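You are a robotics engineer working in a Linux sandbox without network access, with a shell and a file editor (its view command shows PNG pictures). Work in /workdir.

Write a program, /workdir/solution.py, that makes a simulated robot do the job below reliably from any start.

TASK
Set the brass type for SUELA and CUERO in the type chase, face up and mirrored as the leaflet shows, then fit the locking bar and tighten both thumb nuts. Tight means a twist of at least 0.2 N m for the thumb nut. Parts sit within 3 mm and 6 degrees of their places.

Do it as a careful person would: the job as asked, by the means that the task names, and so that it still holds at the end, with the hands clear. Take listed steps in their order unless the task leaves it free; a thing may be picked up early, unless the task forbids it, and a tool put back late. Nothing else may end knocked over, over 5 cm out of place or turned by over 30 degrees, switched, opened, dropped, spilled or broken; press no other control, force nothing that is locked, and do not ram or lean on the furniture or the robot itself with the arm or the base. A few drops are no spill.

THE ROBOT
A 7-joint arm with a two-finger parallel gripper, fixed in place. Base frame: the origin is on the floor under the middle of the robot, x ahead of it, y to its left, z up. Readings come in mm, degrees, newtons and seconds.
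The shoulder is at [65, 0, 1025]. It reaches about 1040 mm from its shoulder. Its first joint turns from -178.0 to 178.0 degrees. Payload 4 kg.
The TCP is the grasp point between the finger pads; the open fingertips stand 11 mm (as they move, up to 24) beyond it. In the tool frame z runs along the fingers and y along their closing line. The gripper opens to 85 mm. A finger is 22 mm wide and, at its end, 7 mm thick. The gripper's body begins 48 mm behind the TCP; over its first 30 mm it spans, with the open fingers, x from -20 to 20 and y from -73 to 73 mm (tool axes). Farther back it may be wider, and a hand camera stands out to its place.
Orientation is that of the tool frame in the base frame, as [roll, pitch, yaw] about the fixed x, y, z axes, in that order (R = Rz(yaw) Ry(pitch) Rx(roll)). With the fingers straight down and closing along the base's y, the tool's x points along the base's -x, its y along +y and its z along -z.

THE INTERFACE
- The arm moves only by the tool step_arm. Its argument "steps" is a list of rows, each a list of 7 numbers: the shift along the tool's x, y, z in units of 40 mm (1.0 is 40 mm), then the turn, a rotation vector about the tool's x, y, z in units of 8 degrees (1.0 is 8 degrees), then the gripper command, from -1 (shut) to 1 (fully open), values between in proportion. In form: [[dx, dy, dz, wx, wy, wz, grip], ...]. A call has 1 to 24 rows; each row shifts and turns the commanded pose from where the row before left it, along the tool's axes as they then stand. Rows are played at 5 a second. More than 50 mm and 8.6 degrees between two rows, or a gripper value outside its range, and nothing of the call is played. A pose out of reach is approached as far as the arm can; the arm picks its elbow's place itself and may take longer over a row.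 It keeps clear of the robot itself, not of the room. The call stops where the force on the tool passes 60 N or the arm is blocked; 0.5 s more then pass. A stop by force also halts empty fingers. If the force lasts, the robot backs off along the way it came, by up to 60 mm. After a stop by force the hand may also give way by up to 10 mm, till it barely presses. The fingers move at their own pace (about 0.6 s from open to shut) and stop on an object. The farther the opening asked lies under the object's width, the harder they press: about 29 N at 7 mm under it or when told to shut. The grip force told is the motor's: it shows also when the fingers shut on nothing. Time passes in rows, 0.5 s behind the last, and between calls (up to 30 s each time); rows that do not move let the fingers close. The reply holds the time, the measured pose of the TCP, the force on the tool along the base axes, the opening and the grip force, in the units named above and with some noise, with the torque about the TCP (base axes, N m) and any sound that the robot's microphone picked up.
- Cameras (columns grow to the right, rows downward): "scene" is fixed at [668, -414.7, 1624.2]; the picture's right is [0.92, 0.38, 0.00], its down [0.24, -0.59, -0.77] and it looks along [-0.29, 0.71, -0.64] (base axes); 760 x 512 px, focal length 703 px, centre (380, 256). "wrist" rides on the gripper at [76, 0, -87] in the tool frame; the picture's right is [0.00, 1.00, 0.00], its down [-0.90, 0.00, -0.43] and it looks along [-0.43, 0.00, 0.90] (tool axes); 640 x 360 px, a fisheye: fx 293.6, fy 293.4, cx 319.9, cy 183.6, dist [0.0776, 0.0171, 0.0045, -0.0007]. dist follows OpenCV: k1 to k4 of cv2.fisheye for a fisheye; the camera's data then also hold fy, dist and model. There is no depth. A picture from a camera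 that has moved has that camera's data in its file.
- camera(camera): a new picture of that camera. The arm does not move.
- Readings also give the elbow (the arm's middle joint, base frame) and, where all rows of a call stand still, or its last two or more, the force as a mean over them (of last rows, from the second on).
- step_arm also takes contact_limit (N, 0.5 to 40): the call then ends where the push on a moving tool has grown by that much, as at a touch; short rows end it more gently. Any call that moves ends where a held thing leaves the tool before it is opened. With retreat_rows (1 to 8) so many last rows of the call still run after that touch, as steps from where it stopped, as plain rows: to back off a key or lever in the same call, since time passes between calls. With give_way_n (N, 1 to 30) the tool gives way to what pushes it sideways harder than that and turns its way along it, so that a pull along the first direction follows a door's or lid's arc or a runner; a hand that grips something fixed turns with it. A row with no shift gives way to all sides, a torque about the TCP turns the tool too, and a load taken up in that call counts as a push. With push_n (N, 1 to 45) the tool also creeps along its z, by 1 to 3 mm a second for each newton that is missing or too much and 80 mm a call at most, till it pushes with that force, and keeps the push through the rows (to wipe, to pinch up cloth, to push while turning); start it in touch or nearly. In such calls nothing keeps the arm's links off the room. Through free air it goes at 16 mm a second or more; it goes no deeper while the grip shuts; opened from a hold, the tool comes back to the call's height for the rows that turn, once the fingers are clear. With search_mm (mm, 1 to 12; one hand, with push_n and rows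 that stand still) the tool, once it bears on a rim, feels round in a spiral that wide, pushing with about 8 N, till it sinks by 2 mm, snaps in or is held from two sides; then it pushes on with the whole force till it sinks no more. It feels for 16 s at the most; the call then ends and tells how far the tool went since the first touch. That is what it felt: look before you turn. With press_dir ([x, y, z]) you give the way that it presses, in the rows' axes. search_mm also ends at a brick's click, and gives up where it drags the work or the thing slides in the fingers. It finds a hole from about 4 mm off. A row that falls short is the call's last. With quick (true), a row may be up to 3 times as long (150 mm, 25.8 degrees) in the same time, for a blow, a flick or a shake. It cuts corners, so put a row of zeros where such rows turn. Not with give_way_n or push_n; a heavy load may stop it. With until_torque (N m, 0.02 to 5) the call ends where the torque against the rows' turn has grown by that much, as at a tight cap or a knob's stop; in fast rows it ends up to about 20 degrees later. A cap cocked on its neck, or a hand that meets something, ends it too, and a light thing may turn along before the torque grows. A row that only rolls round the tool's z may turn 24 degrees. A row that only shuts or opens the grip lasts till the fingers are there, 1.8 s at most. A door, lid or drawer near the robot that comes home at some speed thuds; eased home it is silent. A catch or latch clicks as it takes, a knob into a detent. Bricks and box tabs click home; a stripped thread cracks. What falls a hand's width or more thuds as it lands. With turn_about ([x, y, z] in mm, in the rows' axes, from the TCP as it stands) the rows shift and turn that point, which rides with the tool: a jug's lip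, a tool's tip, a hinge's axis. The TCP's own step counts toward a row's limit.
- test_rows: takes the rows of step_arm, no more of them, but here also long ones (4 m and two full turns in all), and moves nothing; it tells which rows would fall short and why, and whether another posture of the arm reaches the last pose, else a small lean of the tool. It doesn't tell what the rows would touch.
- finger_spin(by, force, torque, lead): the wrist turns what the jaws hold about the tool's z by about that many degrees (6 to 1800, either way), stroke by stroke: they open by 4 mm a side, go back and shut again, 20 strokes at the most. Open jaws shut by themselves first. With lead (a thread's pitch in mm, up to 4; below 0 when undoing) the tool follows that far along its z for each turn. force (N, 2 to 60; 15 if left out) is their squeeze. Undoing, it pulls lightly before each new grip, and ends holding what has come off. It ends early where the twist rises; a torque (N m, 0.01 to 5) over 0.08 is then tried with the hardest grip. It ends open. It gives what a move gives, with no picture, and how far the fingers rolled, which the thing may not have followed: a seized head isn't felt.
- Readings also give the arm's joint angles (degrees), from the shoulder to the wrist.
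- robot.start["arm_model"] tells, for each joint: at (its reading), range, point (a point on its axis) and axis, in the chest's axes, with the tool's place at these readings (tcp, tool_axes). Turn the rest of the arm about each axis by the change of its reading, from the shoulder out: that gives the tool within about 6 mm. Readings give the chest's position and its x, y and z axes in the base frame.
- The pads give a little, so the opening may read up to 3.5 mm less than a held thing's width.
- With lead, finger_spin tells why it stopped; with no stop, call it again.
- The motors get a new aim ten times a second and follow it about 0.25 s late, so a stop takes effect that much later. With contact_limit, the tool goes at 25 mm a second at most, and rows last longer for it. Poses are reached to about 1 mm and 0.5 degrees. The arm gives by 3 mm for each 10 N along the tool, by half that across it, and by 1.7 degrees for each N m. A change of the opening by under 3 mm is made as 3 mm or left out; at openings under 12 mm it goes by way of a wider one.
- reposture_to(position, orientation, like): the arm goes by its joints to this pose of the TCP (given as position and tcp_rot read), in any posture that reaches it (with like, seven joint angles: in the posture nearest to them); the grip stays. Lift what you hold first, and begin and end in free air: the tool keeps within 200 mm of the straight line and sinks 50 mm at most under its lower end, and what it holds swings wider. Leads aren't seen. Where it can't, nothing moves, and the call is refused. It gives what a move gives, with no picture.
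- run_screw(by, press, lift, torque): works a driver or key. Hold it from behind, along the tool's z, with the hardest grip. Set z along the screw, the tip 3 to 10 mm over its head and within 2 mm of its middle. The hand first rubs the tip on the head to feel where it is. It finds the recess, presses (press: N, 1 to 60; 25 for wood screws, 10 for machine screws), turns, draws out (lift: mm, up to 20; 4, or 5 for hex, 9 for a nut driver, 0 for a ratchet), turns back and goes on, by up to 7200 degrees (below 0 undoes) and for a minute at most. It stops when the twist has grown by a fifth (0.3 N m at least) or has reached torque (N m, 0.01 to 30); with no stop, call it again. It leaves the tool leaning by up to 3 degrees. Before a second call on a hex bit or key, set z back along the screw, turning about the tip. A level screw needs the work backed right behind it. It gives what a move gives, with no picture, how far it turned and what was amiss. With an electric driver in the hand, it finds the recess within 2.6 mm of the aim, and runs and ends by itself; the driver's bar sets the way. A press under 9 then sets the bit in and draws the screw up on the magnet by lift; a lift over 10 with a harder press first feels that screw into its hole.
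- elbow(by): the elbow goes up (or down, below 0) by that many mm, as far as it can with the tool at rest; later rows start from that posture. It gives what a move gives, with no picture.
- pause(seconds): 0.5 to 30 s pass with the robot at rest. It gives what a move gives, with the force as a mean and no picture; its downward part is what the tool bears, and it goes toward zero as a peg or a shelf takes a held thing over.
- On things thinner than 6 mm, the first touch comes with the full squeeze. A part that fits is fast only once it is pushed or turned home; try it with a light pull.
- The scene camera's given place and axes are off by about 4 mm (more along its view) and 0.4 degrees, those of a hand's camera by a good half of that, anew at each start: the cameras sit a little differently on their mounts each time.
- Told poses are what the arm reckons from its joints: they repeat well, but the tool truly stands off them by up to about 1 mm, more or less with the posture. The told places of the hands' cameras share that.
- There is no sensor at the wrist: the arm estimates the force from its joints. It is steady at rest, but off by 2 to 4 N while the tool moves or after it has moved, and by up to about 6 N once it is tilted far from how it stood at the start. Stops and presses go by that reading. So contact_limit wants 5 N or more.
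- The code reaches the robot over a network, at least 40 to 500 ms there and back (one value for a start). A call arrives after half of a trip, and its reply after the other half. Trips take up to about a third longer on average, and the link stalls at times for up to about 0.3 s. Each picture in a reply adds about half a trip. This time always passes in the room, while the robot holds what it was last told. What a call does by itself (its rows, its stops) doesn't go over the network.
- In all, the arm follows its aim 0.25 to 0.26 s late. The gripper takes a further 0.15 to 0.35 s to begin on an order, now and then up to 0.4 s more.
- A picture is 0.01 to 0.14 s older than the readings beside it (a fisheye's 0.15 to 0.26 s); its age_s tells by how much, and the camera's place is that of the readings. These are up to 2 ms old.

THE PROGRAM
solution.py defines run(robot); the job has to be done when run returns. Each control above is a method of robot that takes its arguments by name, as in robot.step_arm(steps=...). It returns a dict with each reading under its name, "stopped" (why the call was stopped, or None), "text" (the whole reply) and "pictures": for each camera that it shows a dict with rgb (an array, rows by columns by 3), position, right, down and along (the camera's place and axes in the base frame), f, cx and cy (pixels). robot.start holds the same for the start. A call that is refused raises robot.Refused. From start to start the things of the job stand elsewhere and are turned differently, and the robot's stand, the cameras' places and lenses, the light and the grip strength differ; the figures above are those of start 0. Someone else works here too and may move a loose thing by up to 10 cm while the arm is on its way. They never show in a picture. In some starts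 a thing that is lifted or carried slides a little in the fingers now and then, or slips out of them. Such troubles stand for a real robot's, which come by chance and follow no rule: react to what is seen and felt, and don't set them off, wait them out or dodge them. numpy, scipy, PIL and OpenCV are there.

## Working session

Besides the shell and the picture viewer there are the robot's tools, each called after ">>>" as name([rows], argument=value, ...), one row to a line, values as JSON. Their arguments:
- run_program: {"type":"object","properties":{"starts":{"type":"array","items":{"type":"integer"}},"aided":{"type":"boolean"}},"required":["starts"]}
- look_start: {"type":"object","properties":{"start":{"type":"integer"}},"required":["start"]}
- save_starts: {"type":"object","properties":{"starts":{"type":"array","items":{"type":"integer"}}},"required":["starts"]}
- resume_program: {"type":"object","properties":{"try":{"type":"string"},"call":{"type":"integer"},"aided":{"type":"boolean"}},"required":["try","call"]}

Start 0 reads:
t: 0.0
position: [73.0, 476.9, 1023.1]
tcp_rot: [179.9, 0.0, 180.0]
force: [0.0, 0.0, 0.0]
wrist_torque: [0.0, 0.0, 0.0]
opening: 85.3
finger_force: 0.0
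joint angles: [90.6, 24.0, 3.6, 80.0, -1.5, 75.9, 93.1]
elbow: [63.0, 171.9, 1408.9]
chest position: [0.1, -0.2, 1024.8]
chest axes: [[1.0, 0.0, 0.0], [0.0, 1.0, 0.0], [0.0, 0.0, 1.0]]
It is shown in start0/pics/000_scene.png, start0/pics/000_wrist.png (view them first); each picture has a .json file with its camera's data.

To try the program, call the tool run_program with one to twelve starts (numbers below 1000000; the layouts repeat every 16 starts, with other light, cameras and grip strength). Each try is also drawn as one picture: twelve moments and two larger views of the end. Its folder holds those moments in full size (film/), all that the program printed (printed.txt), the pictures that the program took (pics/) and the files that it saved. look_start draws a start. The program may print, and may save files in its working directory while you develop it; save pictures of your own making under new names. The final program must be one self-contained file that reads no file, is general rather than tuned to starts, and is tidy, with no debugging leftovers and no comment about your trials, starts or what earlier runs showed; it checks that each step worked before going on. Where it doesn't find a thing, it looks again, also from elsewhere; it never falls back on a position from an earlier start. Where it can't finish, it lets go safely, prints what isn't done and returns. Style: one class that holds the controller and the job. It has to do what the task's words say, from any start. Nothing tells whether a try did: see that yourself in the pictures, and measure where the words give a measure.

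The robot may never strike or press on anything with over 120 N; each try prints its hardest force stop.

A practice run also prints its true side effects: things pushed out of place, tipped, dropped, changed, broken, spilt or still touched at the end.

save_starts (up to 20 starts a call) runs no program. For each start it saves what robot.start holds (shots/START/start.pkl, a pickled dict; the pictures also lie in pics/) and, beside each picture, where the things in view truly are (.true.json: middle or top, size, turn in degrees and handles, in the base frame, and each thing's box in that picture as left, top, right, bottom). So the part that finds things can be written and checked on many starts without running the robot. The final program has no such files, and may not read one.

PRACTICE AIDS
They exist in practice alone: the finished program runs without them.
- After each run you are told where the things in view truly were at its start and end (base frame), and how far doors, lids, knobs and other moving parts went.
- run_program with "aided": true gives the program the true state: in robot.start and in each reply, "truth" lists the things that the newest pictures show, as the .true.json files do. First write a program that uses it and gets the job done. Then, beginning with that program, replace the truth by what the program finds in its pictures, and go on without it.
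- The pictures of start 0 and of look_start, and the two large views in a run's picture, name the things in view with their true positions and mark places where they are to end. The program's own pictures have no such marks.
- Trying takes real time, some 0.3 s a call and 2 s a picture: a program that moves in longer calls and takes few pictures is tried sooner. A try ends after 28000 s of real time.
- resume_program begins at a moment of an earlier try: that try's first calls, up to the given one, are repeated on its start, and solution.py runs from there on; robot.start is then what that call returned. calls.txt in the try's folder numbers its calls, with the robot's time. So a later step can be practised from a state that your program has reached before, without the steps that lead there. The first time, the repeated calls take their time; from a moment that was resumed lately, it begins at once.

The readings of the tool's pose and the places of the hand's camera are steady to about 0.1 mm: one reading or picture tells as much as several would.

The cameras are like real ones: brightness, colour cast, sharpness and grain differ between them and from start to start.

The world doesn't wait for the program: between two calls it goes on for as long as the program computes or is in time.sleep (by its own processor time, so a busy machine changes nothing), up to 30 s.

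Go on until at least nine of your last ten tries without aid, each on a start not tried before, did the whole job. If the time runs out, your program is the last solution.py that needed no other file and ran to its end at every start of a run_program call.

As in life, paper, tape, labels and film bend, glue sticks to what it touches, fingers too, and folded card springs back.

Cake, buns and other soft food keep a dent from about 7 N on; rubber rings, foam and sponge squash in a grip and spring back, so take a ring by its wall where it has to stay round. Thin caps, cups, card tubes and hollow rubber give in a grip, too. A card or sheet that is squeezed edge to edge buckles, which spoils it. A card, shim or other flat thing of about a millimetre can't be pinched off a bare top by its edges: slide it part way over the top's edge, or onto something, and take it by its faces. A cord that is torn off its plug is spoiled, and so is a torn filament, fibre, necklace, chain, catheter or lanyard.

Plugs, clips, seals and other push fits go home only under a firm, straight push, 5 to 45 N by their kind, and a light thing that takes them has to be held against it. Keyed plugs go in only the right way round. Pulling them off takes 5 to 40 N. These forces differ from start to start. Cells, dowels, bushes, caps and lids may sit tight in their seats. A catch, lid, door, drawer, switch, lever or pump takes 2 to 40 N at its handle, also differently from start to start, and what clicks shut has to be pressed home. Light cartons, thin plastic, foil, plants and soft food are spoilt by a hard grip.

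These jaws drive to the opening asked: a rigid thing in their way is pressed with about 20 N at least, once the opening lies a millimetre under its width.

```bash
cd /workdir; ls -laR . | head -50; cat start0/pics/*.json; nproc; free -g; python3 -c "import cv2, numpy, scipy; print(cv2.__version__, numpy.__version__, scipy.__version__)"; python3 --version; pip list 2>/dev/null
```

```text
.:
total 16
drwxr-xr-x  4 agent agent 4096 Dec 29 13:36 .
drwxr-xr-x 22 root  root  4096 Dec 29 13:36 ..
drwxr-xr-x  2 agent agent 4096 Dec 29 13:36 pics
drwxr-xr-x  3 agent agent 4096 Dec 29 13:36 start0

./pics:
total 8
drwxr-xr-x 2 agent agent 4096 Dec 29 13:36 .
drwxr-xr-x 4 agent agent 4096 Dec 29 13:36 ..

./start0:
total 12
drwxr-xr-x 3 agent agent 4096 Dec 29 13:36 .
drwxr-xr-x 4 agent agent 4096 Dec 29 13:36 ..
drwxr-xr-x 2 agent agent 4096 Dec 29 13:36 pics

./start0/pics:
total 844
drwxr-xr-x 2 agent agent   4096 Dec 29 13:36 .
drwxr-xr-x 3 agent agent   4096 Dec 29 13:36 ..
-rw-r--r-- 1 agent agent    194 Jan  1  1970 000_scene.json
-rw-r--r-- 1 agent agent 567851 Jan  1  1970 000_scene.png
-rw-r--r-- 1 agent agent    268 Jan  1  1970 000_wrist.json
-rw-r--r-- 1 agent agent 278097 Jan  1  1970 000_wrist.png
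{"position": [668.0, -414.7, 1624.2], "right": [0.9243, 0.3816, 0.0], "down": [0.245, -0.5935, -0.7667], "along": [-0.2926, 0.7086, -0.6421], "f": 703.4, "cx": 380.0, "cy": 256.0, "age_s": 0.03}{"position": [-3.7, 478.0, 1109.6], "right": [-0.0011, 1.0, 0.0009], "down": [0.9028, 0.0006, 0.4301], "along": [0.4301, 0.0013, -0.9028], "f": 293.6, "cx": 319.9, "cy": 183.6, "fy": 293.4, "dist": [0.0776, 0.0171, 0.0045, -0.0007], "model": "fisheye", "age_s": 0.232}2
               total        used        free      shared  buff/cache   available
Mem:               3           0           3           0           0           3
Swap:              0           0           0
4.12.0 2.3.5 1.16.1
Python 3.13.15
```

View /workdir/start0/pics/000_scene.png

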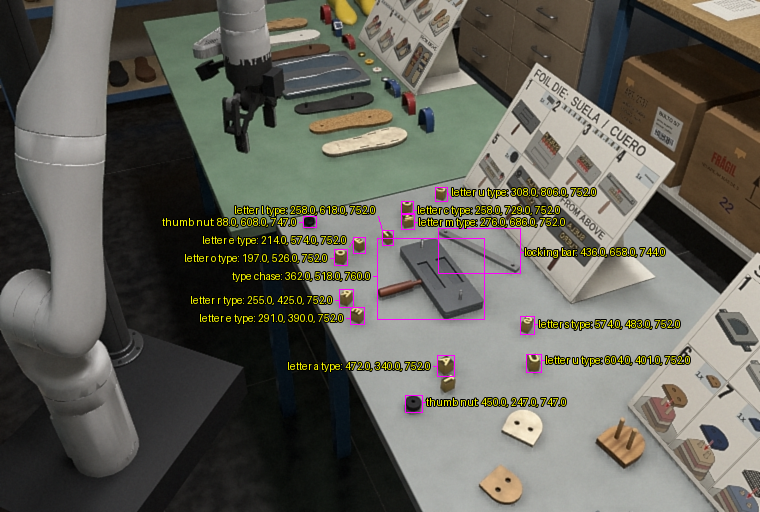

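View /workdir/start0/pics/000_wrist.png

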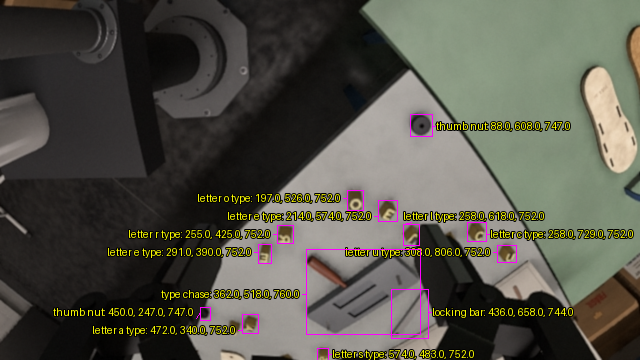

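>>> save_starts(starts=[0,1,2,3,4,5,6,7,8,9,10,11,12,13,14,15])

```text
shots/0: start.pkl, pics/000_scene.true.json, pics/000_wrist.true.json
shots/1: start.pkl, pics/000_scene.true.json, pics/000_wrist.true.json
shots/2: start.pkl, pics/000_scene.true.json, pics/000_wrist.true.json
shots/3: start.pkl, pics/000_scene.true.json, pics/000_wrist.true.json
shots/4: start.pkl, pics/000_scene.true.json, pics/000_wrist.true.json
shots/5: start.pkl, pics/000_scene.true.json, pics/000_wrist.true.json
shots/6: start.pkl, pics/000_scene.true.json, pics/000_wrist.true.json
shots/7: start.pkl, pics/000_scene.true.json, pics/000_wrist.true.json
shots/8: start.pkl, pics/000_scene.true.json, pics/000_wrist.true.json
shots/9: start.pkl, pics/000_scene.true.json, pics/000_wrist.true.json
shots/10: start.pkl, pics/000_scene.true.json, pics/000_wrist.true.json
shots/11: start.pkl, pics/000_scene.true.json, pics/000_wrist.true.json
shots/12: start.pkl, pics/000_scene.true.json, pics/000_wrist.true.json
shots/13: start.pkl, pics/000_scene.true.json, pics/000_wrist.true.json
shots/14: start.pkl, pics/000_scene.true.json, pics/000_wrist.true.json
shots/15: start.pkl, pics/000_scene.true.json, pics/000_wrist.true.json
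```

>>> look_start(start=1)

```text
t: 0.0
position: [311.2, 338.4, 1019.0]
tcp_rot: [-179.9, 0.0, -179.9]
force: [0.0, 0.0, 0.0]
wrist_torque: [0.0, 0.0, 0.0]
opening: 85.0
finger_force: 0.0
joint angles: [52.0, 17.1, -1.6, 91.2, 0.5, 71.8, 126.3]
elbow: [139.9, 93.9, 1427.2]
chest position: [-0.0, 0.0, 1024.8]
chest axes: [[1.0, 0.0002, 0.0], [-0.0002, 1.0, 0.0], [0.0, 0.0, 1.0]]
pictures: runs/002_start1/pics/000_scene.png, runs/002_start1/pics/000_wrist.png
```

```bash
cd /workdir; ls -R shots/0 runs; cat shots/0/pics/000_scene.true.json; echo; python3 -c "
import pickle
d=pickle.load(open('shots/0/start.pkl','rb'))
for k,v in d.items():
    if k=='pictures':
        for c,p in v.items(): print(c,{a:(b.shape if hasattr(b,'shape') else b) for a,b in p.items()})
    else: print(k,repr(v))
"
```

```text
runs:
002_start1

runs/002_start1:
pics

runs/002_start1/pics:
000_scene.json
000_scene.png
000_wrist.json
000_wrist.png

shots/0:
pics
start.pkl

shots/0/pics:
000_scene.json
000_scene.png
000_scene.true.json
000_wrist.json
000_wrist.png
000_wrist.true.json
{"time_s": 0.0, "things": [{"name": "letter s type", "centre": [574.0, 483.0, 752.0], "size": [15.0, 20.0, 23.0], "yaw": 168.0, "tilt": 0, "foot_top_z": [740.0, 763.0], "box": [520, 316, 534, 334]}, {"name": "letter u type", "centre": [308.0, 806.0, 752.0], "size": [17.0, 20.0, 23.0], "yaw": 86.0, "tilt": 0, "foot_top_z": [740.0, 763.0], "box": [435, 187, 447, 201]}, {"name": "letter e type", "centre": [291.0, 390.0, 752.0], "size": [14.0, 20.0, 23.0], "yaw": 78.0, "tilt": 0, "foot_top_z": [740.0, 763.0], "box": [350, 307, 364, 324]}, {"name": "letter l type", "centre": [258.0, 618.0, 752.0], "size": [13.0, 20.0, 23.0], "yaw": -124.0, "tilt": 0, "foot_top_z": [740.0, 763.0], "box": [382, 230, 393, 245]}, {"name":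 "letter a type", "centre": [472.0, 340.0, 752.0], "size": [19.0, 20.0, 23.0], "yaw": -30.0, "tilt": 0, "foot_top_z": [740.0, 763.0], "box": [437, 355, 454, 376]}, {"name": "letter c type", "centre": [258.0, 729.0, 752.0], "size": [16.0, 20.0, 23.0], "yaw": -94.0, "tilt": 0, "foot_top_z": [740.0, 763.0], "box": [401, 201, 413, 214]}, {"name": "letter u type", "centre": [604.0, 401.0, 752.0], "size": [17.0, 20.0, 23.0], "yaw": 29.0, "tilt": 0, "foot_top_z": [740.0, 763.0], "box": [526, 354, 541, 372]}, {"name": "letter e type", "centre": [214.0, 574.0, 752.0], "size": [14.0, 20.0, 23.0], "yaw": -117.0, "tilt": 0, "foot_top_z": [740.0, 763.0], "box": [353, 237, 365, 253]}, {"name": "letter r type", "centre": [255.0, 425.0, 752.0], "size": [16.0, 20.0, 23.0], "yaw": -8.0, "tilt": 0, "foot_top_z": [740.0, 763.0], "box": [339, 289, 353, 307]}, {"name": "letter o type", "centre": [197.0, 526.0, 752.0], "size": [18.0, 20.0, 23.0], "yaw": 90.0, "tilt": 0, "foot_top_z": [740.0, 763.0], "box": [334, 249, 347, 265]}, {"name": "locking bar", "centre": [436.0, 658.0, 744.0], "size": [186.0, 16.0, 9.0], "yaw": -18.0, "tilt": 0, "foot_top_z": [740.0, 749.0], "box": [438, 228, 520, 273]}, {"name": "thumb nut", "centre": [88.0, 608.0, 747.0], "size": [26.0, 26.0, 15.0], "yaw": 54.0, "tilt": 0, "foot_top_z": [740.0, 755.0], "box": [303, 216, 316, 227]}, {"name": "thumb nut", "centre": [450.0, 247.0, 747.0], "size": [26.0, 26.0, 15.0], "yaw": 152.0, "tilt": 0, "foot_top_z": [740.0, 755.0], "box": [405, 395, 422, 412]}, {"name": "letter m type", "centre": [276.0, 686.0, 752.0], "size": [20.0, 20.0, 23.0], "yaw": -51.0, "tilt": 0, "foot_top_z": [740.0, 763.0], "box": [401, 213, 414, 229]}, {"name": "type chase", "centre": [362.0, 518.0, 760.0], "size": [200.0, 165.0, 41.0], "yaw": -45.0, "tilt":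 0, "foot_top_z": [740.0, 781.0], "box": [377, 238, 484, 319]}]}
stopped None
text 't: 0.0\nposition: [73.0, 476.9, 1023.1]\ntcp_rot: [179.9, 0.0, 180.0]\nforce: [0.0, 0.0, 0.0]\nwrist_torque: [0.0, 0.0, 0.0]\nopening: 85.3\nfinger_force: 0.0\njoint angles: [90.6, 24.0, 3.6, 80.0, -1.5, 75.9, 93.1]\nelbow: [63.0, 171.9, 1408.9]\nchest position: [0.1, -0.2, 1024.8]\nchest axes: [[1.0, 0.0, 0.0], [0.0, 1.0, 0.0], [0.0, 0.0, 1.0]]'
t 0.0
position [73.0, 476.9, 1023.1]
tcp_rot [179.9, 0.0, 180.0]
force [0.0, 0.0, 0.0]
wrist_torque [0.0, 0.0, 0.0]
opening 85.3
finger_force 0.0
joint angles [90.6, 24.0, 3.6, 80.0, -1.5, 75.9, 93.1]
elbow [63.0, 171.9, 1408.9]
chest position [0.1, -0.2, 1024.8]
chest axes [[1.0, 0.0, 0.0], [0.0, 1.0, 0.0], [0.0, 0.0, 1.0]]
scene {'position': (3,), 'right': (3,), 'down': (3,), 'along': (3,), 'f': 703.4, 'cx': 380.0, 'cy': 256.0, 'age_s': 0.03, 'rgb': (512, 760, 3)}
wrist {'position': (3,), 'right': (3,), 'down': (3,), 'along': (3,), 'f': 293.6, 'cx': 319.9, 'cy': 183.6, 'fy': 293.4, 'dist': (4,), 'model': 'fisheye', 'age_s': 0.232, 'rgb': (360, 640, 3)}
arm_model {'at': [90.65, 24.04, 3.63, 80.01, -1.54, 75.95, 93.05], 'range': [[-175.0, 175.0], [-126.0, 126.0], [-175.0, 175.0], [2.0, 145.0], [-175.0, 175.0], [-117.0, 117.0], [-175.0, 175.0]], 'point': [[60.0, 0.0, -128.4], [65.4, 0.1, 0.0], [70.8, 85.8, 192.1], [63.4, 171.8, 384.1], [67.8, 374.1, 333.5], [73.1, 476.7, 307.9], [72.9, 476.9, 140.5]], 'axis': [[0.0, 0.0, 1.0], [-0.9999, -0.0113, 0.0], [0.0046, -0.4073, -0.9133], [-0.9986, 0.0466, -0.0258], [-0.0515, -0.9689, 0.2419], [-0.9986, 0.0531, 0.0002], [0.0001, -0.001, 1.0]], 'slides': [False, False, False, False, False, False, False], 'tcp': [72.9, 477.0, -1.6], 'tool_axes': [[-1.0, -0.0001, 0.0001], [-0.0001, 1.0, 0.001], [-0.0001, 0.001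, -1.0]]}
```

View /workdir/runs/002_start1/pics/000_scene.png

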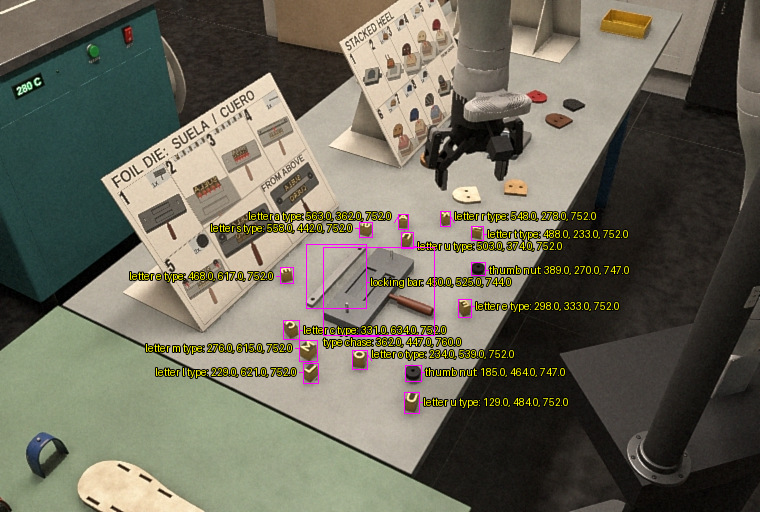

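View /workdir/runs/002_start1/pics/000_wrist.png

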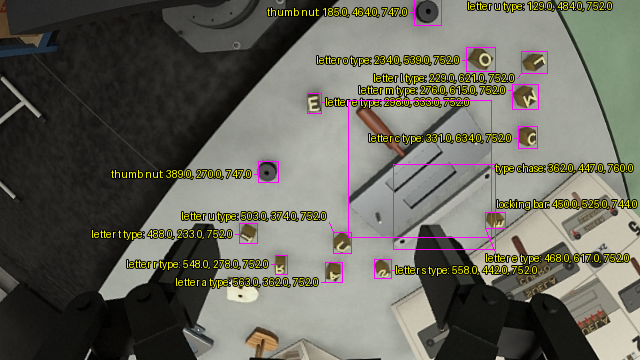

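```bash
cd /workdir; mkdir -p dev; python3 - <<'E'
import pickle, json, numpy as np, cv2
for g in range(4):
    ims=[]
    for s in range(g*4,g*4+4):
        d=pickle.load(open(f'shots/{s}/start.pkl','rb'))
        ims.append(d['pictures']['scene']['rgb'][...,::-1])
    cv2.imwrite(f'dev/scene_{g}.png',np.vstack([np.hstack(ims[:2]),np.hstack(ims[2:])]))
for s in range(16):
    d=pickle.load(open(f'shots/{s}/start.pkl','rb'))
    T={}
    for c in ('scene','wrist'):
        for t in json.load(open(f'shots/{s}/pics/000_{c}.true.json'))['things']:
            T[(t['name'],tuple(t['centre']))]=t
    print(s,d['position'],d['tcp_rot'],d['joint angles'],d['chest position'],'cam',d['pictures']['scene']['position'],d['pictures']['scene']['f'], d['pictures']['wrist']['f'])
    print('   ',' | '.join(f"{k[0].replace('letter ','').replace(' type','')} {t['centre'][0]:.0f},{t['centre'][1]:.0f},{t['centre'][2]:.0f} y{t['yaw']:.0f} {t['size'][0]:.0f}x{t['size'][1]:.0f}x{t['size'][2]:.0f}" for k,t in T.items()))
E
```

```text
0 [73.0, 476.9, 1023.1] [179.9, 0.0, 180.0] [90.6, 24.0, 3.6, 80.0, -1.5, 75.9, 93.1] [0.1, -0.2, 1024.8] cam [ 668.  -414.7 1624.2] 703.4 293.6
    s 574,483,752 y168 15x20x23 | u 308,806,752 y86 17x20x23 | e 291,390,752 y78 14x20x23 | l 258,618,752 y-124 13x20x23 | a 472,340,752 y-30 19x20x23 | c 258,729,752 y-94 16x20x23 | u 604,401,752 y29 17x20x23 | e 214,574,752 y-117 14x20x23 | r 255,425,752 y-8 16x20x23 | o 197,526,752 y90 18x20x23 | locking bar 436,658,744 y-18 186x16x9 | thumb nut 88,608,747 y54 26x26x15 | thumb nut 450,247,747 y152 26x26x15 | m 276,686,752 y-51 20x20x23 | type chase 362,518,760 y-45 200x165x41
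1 [311.2, 338.4, 1019.0] [-179.9, 0.0, -179.9] [52.0, 17.1, -1.6, 91.2, 0.5, 71.8, 126.3] [-0.0, 0.0, 1024.8] cam [-496.4  710.8 1620.2] 703.4 293.6
    s 558,442,752 y138 15x20x23 | u 129,484,752 y-126 17x20x23 | e 468,617,752 y3 14x20x23 | l 229,621,752 y-142 13x20x23 | a 563,362,752 y-111 19x20x23 | c 331,634,752 y-70 16x20x23 | u 503,374,752 y50 17x20x23 | e 298,333,752 y-82 14x20x23 | r 548,278,752 y-93 16x20x23 | o 234,539,752 y-29 18x20x23 | locking bar 450,525,744 y-46 186x16x9 | thumb nut 185,464,747 y166 26x26x15 | thumb nut 389,270,747 y-17 26x26x15 | type chase 362,447,760 y-45 200x165x41 | t 488,233,752 y-35 13x20x23 | m 276,615,752 y-51 20x20x23
2 [133.4, 439.8, 1011.9] [-180.0, 0.0, -180.0] [80.6, 20.4, 0.4, 87.6, -0.1, 71.9, 99.8] [0.0, -0.1, 1024.7] cam [ 488.8 -208.4 1587.3] 703.4 293.6
    s 333,260,752 y39 15x20x23 | u 195,473,752 y108 17x20x23 | e 723,341,752 y148 14x20x23 | l 457,526,752 y-129 13x20x23 | a 303,293,752 y60 19x20x23 | c 511,512,752 y-77 16x20x23 | u 451,236,752 y122 17x20x23 | e 230,439,752 y-37 14x20x23 | r 579,312,752 y86 16x20x23 | o 273,480,752 y-54 18x20x23 | locking bar 610,415,744 y131 186x16x9 | thumb nut 144,490,747 y-127 26x26x15 | thumb nut 478,299,747 y1 26x26x15 | m 311,580,752 y-51 20x20x23 | type chase 398,412,760 y-45 200x165x41
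3 [285.2, 361.6, 1030.0] [179.9, 0.1, -179.9] [57.3, 17.1, -0.9, 89.0, 0.3, 73.8, 121.8] [-0.2, -0.2, 1024.7] cam [ 647.4 -414.2 1420.7] 695.4 293.6
    s 511,130,752 y129 15x20x23 | u 287,255,752 y-89 17x20x23 | e 559,246,752 y-44 14x20x23 | l 423,470,752 y-146 13x20x23 | a 667,329,752 y24 19x20x23 | c 388,490,752 y-155 16x20x23 | u 796,230,752 y105 17x20x23 | e 221,370,752 y119 14x20x23 | r 391,157,752 y85 16x20x23 | o 277,390,752 y116 18x20x23 | locking bar 548,427,744 y-26 186x16x9 | thumb nut 302,438,747 y7 26x26x15 | thumb nut 594,148,747 y-16 26x26x15 | m 346,474,752 y-51 20x20x23 | type chase 433,306,760 y-45 200x165x41 | leaflet 634,569,873 y-44 420x193x265
4 [502.9, 205.2, 991.1] [-180.0, 0.0, 180.0] [1.7, 32.1, -38.6, 80.6, 20.1, 74.3, 138.5] [0.1, -0.0, 1024.7] cam [-373.5  467.2 1806.5] 703.4 293.6
    s 442,223,752 y2 15x20x23 | u 347,553,752 y85 17x20x23 | e 657,307,752 y-78 14x20x23 | l 170,534,752 y36 13x20x23 | a 229,544,752 y-3 19x20x23 | c 250,403,752 y147 16x20x23 | u 338,308,752 y153 17x20x23 | e 349,254,752 y40 14x20x23 | r 590,241,752 y70 16x20x23 | o 282,615,752 y140 18x20x23 | locking bar 542,310,744 y66 186x16x9 | thumb nut 403,611,747 y-79 26x26x15 | thumb nut 380,215,747 y97 26x26x15 | t 523,198,752 y-35 13x20x23 | heel lift 655,170,744 y-10 54x56x8 | heel lift 652,56,744 y-115 50x52x8
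5 [424.4, 176.4, 1029.9] [180.0, 0.0, -180.0] [-2.2, 18.3, -37.6, 91.8, 11.5, 73.9, 142.8] [0.0, 0.1, 1025.0] cam [-239.8  591.7 1595.6] 693.2 293.6
    s 583,325,752 y142 15x20x23 | u 254,537,752 y143 17x20x23 | e 481,339,752 y-33 14x20x23 | l 298,727,752 y66 13x20x23 | a 374,260,752 y-28 19x20x23 | c 216,483,752 y-87 16x20x23 | u 220,316,752 y-118 17x20x23 | e 176,336,752 y7 14x20x23 | r 406,297,752 y-77 16x20x23 | o 255,293,752 y123 18x20x23 | locking bar 364,559,744 y132 186x16x9 | thumb nut 214,649,747 y-92 26x26x15 | thumb nut 513,408,747 y-120 26x26x15 | t 453,198,752 y-35 13x20x23 | heel lift 584,170,744 y-10 54x56x8 | heel lift 582,56,744 y-115 50x52x8
6 [443.1, 123.2, 1066.5] [-180.0, 0.0, 180.0] [-25.8, 24.1, -64.7, 86.6, 21.9, 83.1, 140.4] [-0.1, 0.1, 1024.7] cam [-305.   716.5 1330.1] 653.9 293.6
    s 288,322,752 y-16 15x20x23 | u 499,531,752 y88 17x20x23 | e 325,270,752 y38 14x20x23 | l 237,569,752 y88 13x20x23 | a 449,329,752 y-55 19x20x23 | c 184,567,752 y79 16x20x23 | u 580,321,752 y-98 17x20x23 | e 217,668,752 y114 14x20x23 | r 546,395,752 y70 16x20x23 | o 352,632,752 y158 18x20x23 | locking bar 443,525,744 y-44 186x16x9 | thumb nut 174,478,747 y25 26x26x15 | thumb nut 429,263,747 y-114 26x26x15 | t 488,233,752 y-35 13x20x23 | heel lift 617,91,744 y-115 50x52x8 | heel lift 619,206,744 y-10 54x56x8
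7 [249.3, 357.4, 1040.4] [-180.0, 0.0, 179.9] [61.8, 14.0, -0.1, 91.4, 0.0, 74.6, 118.0] [0.0, -0.0, 1024.6] cam [-287.5  640.7 1403. ] 703.4 293.6
    s 367,286,752 y-86 15x20x23 | u 309,280,752 y-46 17x20x23 | e 537,264,752 y121 14x20x23 | l 253,364,752 y-138 13x20x23 | a 477,320,752 y-59 19x20x23 | c 246,588,752 y-151 16x20x23 | u 653,377,752 y-145 17x20x23 | e 198,495,752 y-143 14x20x23 | r 644,310,752 y39 16x20x23 | o 181,405,752 y-82 18x20x23 | locking bar 500,478,744 y138 186x16x9 | thumb nut 422,573,747 y138 26x26x15 | thumb nut 427,278,747 y-83 26x26x15 | type chase 362,447,760 y-45 200x165x41 | m 276,615,752 y-51 20x20x23 | t 488,233,752 y-35 13x20x23
8 [459.7, -14.6, 1040.0] [-180.0, 0.1, -180.0] [127.0, -51.4, 74.4, 93.9, 49.8, 99.6, 130.1] [0.1, -0.2, 1024.9] cam [  82.8  975.1 1406.4] 703.4 293.6
    s 660,6,752 y-166 15x20x23 | u 432,365,752 y64 17x20x23 | e 565,85,752 y-157 14x20x23 | l 414,312,752 y35 13x20x23 | a 608,141,752 y151 19x20x23 | c 577,455,752 y-12 16x20x23 | u 678,84,752 y88 17x20x23 | e 567,575,752 y-176 14x20x23 | r 576,37,752 y67 16x20x23 | o 464,485,752 y135 18x20x23 | locking bar 696,581,744 y84 186x16x9 | thumb nut 688,382,747 y-75 26x26x15 | thumb nut 785,40,747 y106 26x26x15 | t 510,70,752 y-80 13x20x23 | heel lift 501,-122,744 y-160 50x52x8 | heel lift 583,-43,744 y-55 54x56x8
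9 [310.0, 355.0, 1039.6] [180.0, 0.0, 180.0] [53.1, 17.9, -2.2, 86.1, 0.7, 75.9, 124.6] [-0.0, 0.0, 1024.7] cam [ 401.3 -257.5 1514.8] 702.8 293.6
    s 540,159,752 y177 15x20x23 | u 218,327,752 y81 17x20x23 | e 561,274,752 y139 14x20x23 | l 303,623,752 y-155 13x20x23 | a 609,348,752 y-1 19x20x23 | c 175,438,752 y59 16x20x23 | u 464,242,752 y9 17x20x23 | e 388,514,752 y-10 14x20x23 | r 730,350,752 y-92 16x20x23 | o 195,487,752 y-126 18x20x23 | locking bar 456,512,744 y-41 186x16x9 | thumb nut 130,490,747 y-101 26x26x15 | thumb nut 554,368,747 y89 26x26x15 | type chase 362,377,760 y-45 200x165x41 | m 276,545,752 y-51 20x20x23 | t 488,163,752 y-35 13x20x23
10 [-59.3, 455.5, 1023.8] [-180.0, 0.1, -180.0] [93.6, 24.5, -17.0, 80.5, 7.2, 76.1, 69.2] [0.0, -0.1, 1024.6] cam [ 326.  -316.5 1446.3] 646.6 293.6
    s 453,339,752 y-141 15x20x23 | u 191,502,752 y-129 17x20x23 | e 506,142,752 y149 14x20x23 | l 168,673,752 y-137 13x20x23 | a 482,242,752 y-34 19x20x23 | c 368,549,752 y-138 16x20x23 | u 313,232,752 y70 17x20x23 | e 149,444,752 y148 14x20x23 | r 352,174,752 y83 16x20x23 | o 144,546,752 y-28 18x20x23 | locking bar 445,520,744 y-44 186x16x9 | thumb nut 281,628,747 y163 26x26x15 | thumb nut 250,267,747 y120 26x26x15 | m 240,580,752 y-51 20x20x23
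11 [454.5, 209.7, 1009.0] [179.9, 0.0, -180.0] [4.4, 24.6, -34.8, 87.0, 14.3, 72.9, 139.0] [0.2, -0.0, 1024.9] cam [ -95.4  606.4 1524.6] 571.2 293.6
    s 632,152,752 y18 15x20x23 | u 291,497,752 y157 17x20x23 | e 483,240,752 y144 14x20x23 | l 277,437,752 y156 13x20x23 | a 598,314,752 y-120 19x20x23 | c 388,530,752 y180 16x20x23 | u 690,231,752 y-125 17x20x23 | e 192,491,752 y78 14x20x23 | r 556,127,752 y-84 16x20x23 | o 406,622,752 y156 18x20x23 | locking bar 645,432,744 y-64 186x16x9 | thumb nut 527,557,747 y18 26x26x15 | thumb nut 744,305,747 y-65 26x26x15 | t 594,198,752 y-35 13x20x23 | type chase 468,412,760 y-45 200x165x41 | heel lift 725,170,744 y-10 54x56x8
12 [193.4, 416.7, 1009.7] [180.0, 0.1, -179.9] [68.7, 19.7, -4.8, 89.4, 1.8, 71.0, 106.3] [-0.1, 0.0, 1024.8] cam [ 545.3 -211.  1526.4] 703.4 293.6
    s 442,310,752 y-123 15x20x23 | u 293,567,752 y-52 17x20x23 | e 363,264,752 y-75 14x20x23 | l 324,650,752 y-22 13x20x23 | a 244,530,752 y-173 19x20x23 | c 163,477,752 y-63 16x20x23 | u 502,392,752 y-179 17x20x23 | e 178,600,752 y41 14x20x23 | r 709,325,752 y-48 16x20x23 | o 130,553,752 y-110 18x20x23 | locking bar 536,448,744 y-46 186x16x9 | thumb nut 286,705,747 y-102 26x26x15 | thumb nut 647,356,747 y-111 26x26x15 | type chase 362,447,760 y-45 200x165x41 | m 276,615,752 y-51 20x20x23 | t 488,233,752 y-35 13x20x23
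13 [363.3, 282.5, 1084.1] [-180.0, 0.1, -180.0] [37.4, 14.4, -7.3, 82.9, 1.8, 82.8, 135.3] [-0.0, -0.2, 1024.8] cam [ 550.3 -456.3 1429. ] 703.4 293.6
    s 594,80,752 y156 15x20x23 | u 523,368,752 y39 17x20x23 | e 481,141,752 y-156 14x20x23 | l 309,376,752 y157 13x20x23 | a 368,105,752 y-103 19x20x23 | c 201,266,752 y64 16x20x23 | u 552,136,752 y-6 17x20x23 | e 394,489,752 y-128 14x20x23 | r 637,193,752 y-106 16x20x23 | o 307,170,752 y7 18x20x23 | locking bar 435,399,744 y-46 186x16x9 | thumb nut 287,484,747 y-122 26x26x15 | thumb nut 593,284,747 y-156 26x26x15 | type chase 398,270,760 y-45 200x165x41 | m 311,438,752 y-51 20x20x23 | leaflet 590,544,873 y-45 420x193x265
14 [395.1, 278.3, 993.8] [180.0, 0.0, 180.0] [30.8, 20.7, -12.2, 91.6, 4.6, 68.3, 136.0] [0.0, 0.1, 1024.8] cam [ 780.9 -336.1 1364.6] 703.4 293.6
    s 722,214,752 y-69 15x20x23 | u 348,417,752 y2 17x20x23 | e 790,345,752 y0 14x20x23 | l 357,488,752 y100 13x20x23 | a 606,262,752 y-112 19x20x23 | c 432,595,752 y117 16x20x23 | u 672,224,752 y-165 17x20x23 | e 354,542,752 y67 14x20x23 | r 705,321,752 y-131 16x20x23 | o 270,436,752 y-62 18x20x23 | locking bar 616,433,744 y-37 186x16x9 | thumb nut 402,461,747 y-147 26x26x15 | thumb nut 474,543,747 y137 26x26x15 | type chase 504,377,760 y-45 200x165x41 | t 629,163,752 y-35 13x20x23 | m 417,545,752 y-51 20x20x23
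15 [464.7, 79.0, 1078.8] [180.0, 0.0, 180.0] [-28.9, 23.5, -60.0, 82.9, 20.3, 85.1, 149.3] [0.1, -0.1, 1024.9] cam [-269.3  348.6 1405.3] 703.4 293.6
    s 401,179,752 y-162 15x20x23 | u 265,420,752 y53 17x20x23 | e 490,50,752 y-148 14x20x23 | l 445,452,752 y10 13x20x23 | a 584,162,752 y-138 19x20x23 | c 382,499,752 y-37 16x20x23 | u 513,87,752 y42 17x20x23 | e 307,525,752 y160 14x20x23 | r 537,127,752 y-12 16x20x23 | o 281,454,752 y-132 18x20x23 | locking bar 568,241,744 y-132 186x16x9 | thumb nut 278,350,747 y-107 26x26x15 | thumb nut 706,237,747 y164 26x26x15 | t 559,92,752 y-35 13x20x23 | heel lift 690,64,744 y-10 54x56x8 | type chase 433,306,760 y-45 200x165x41
```

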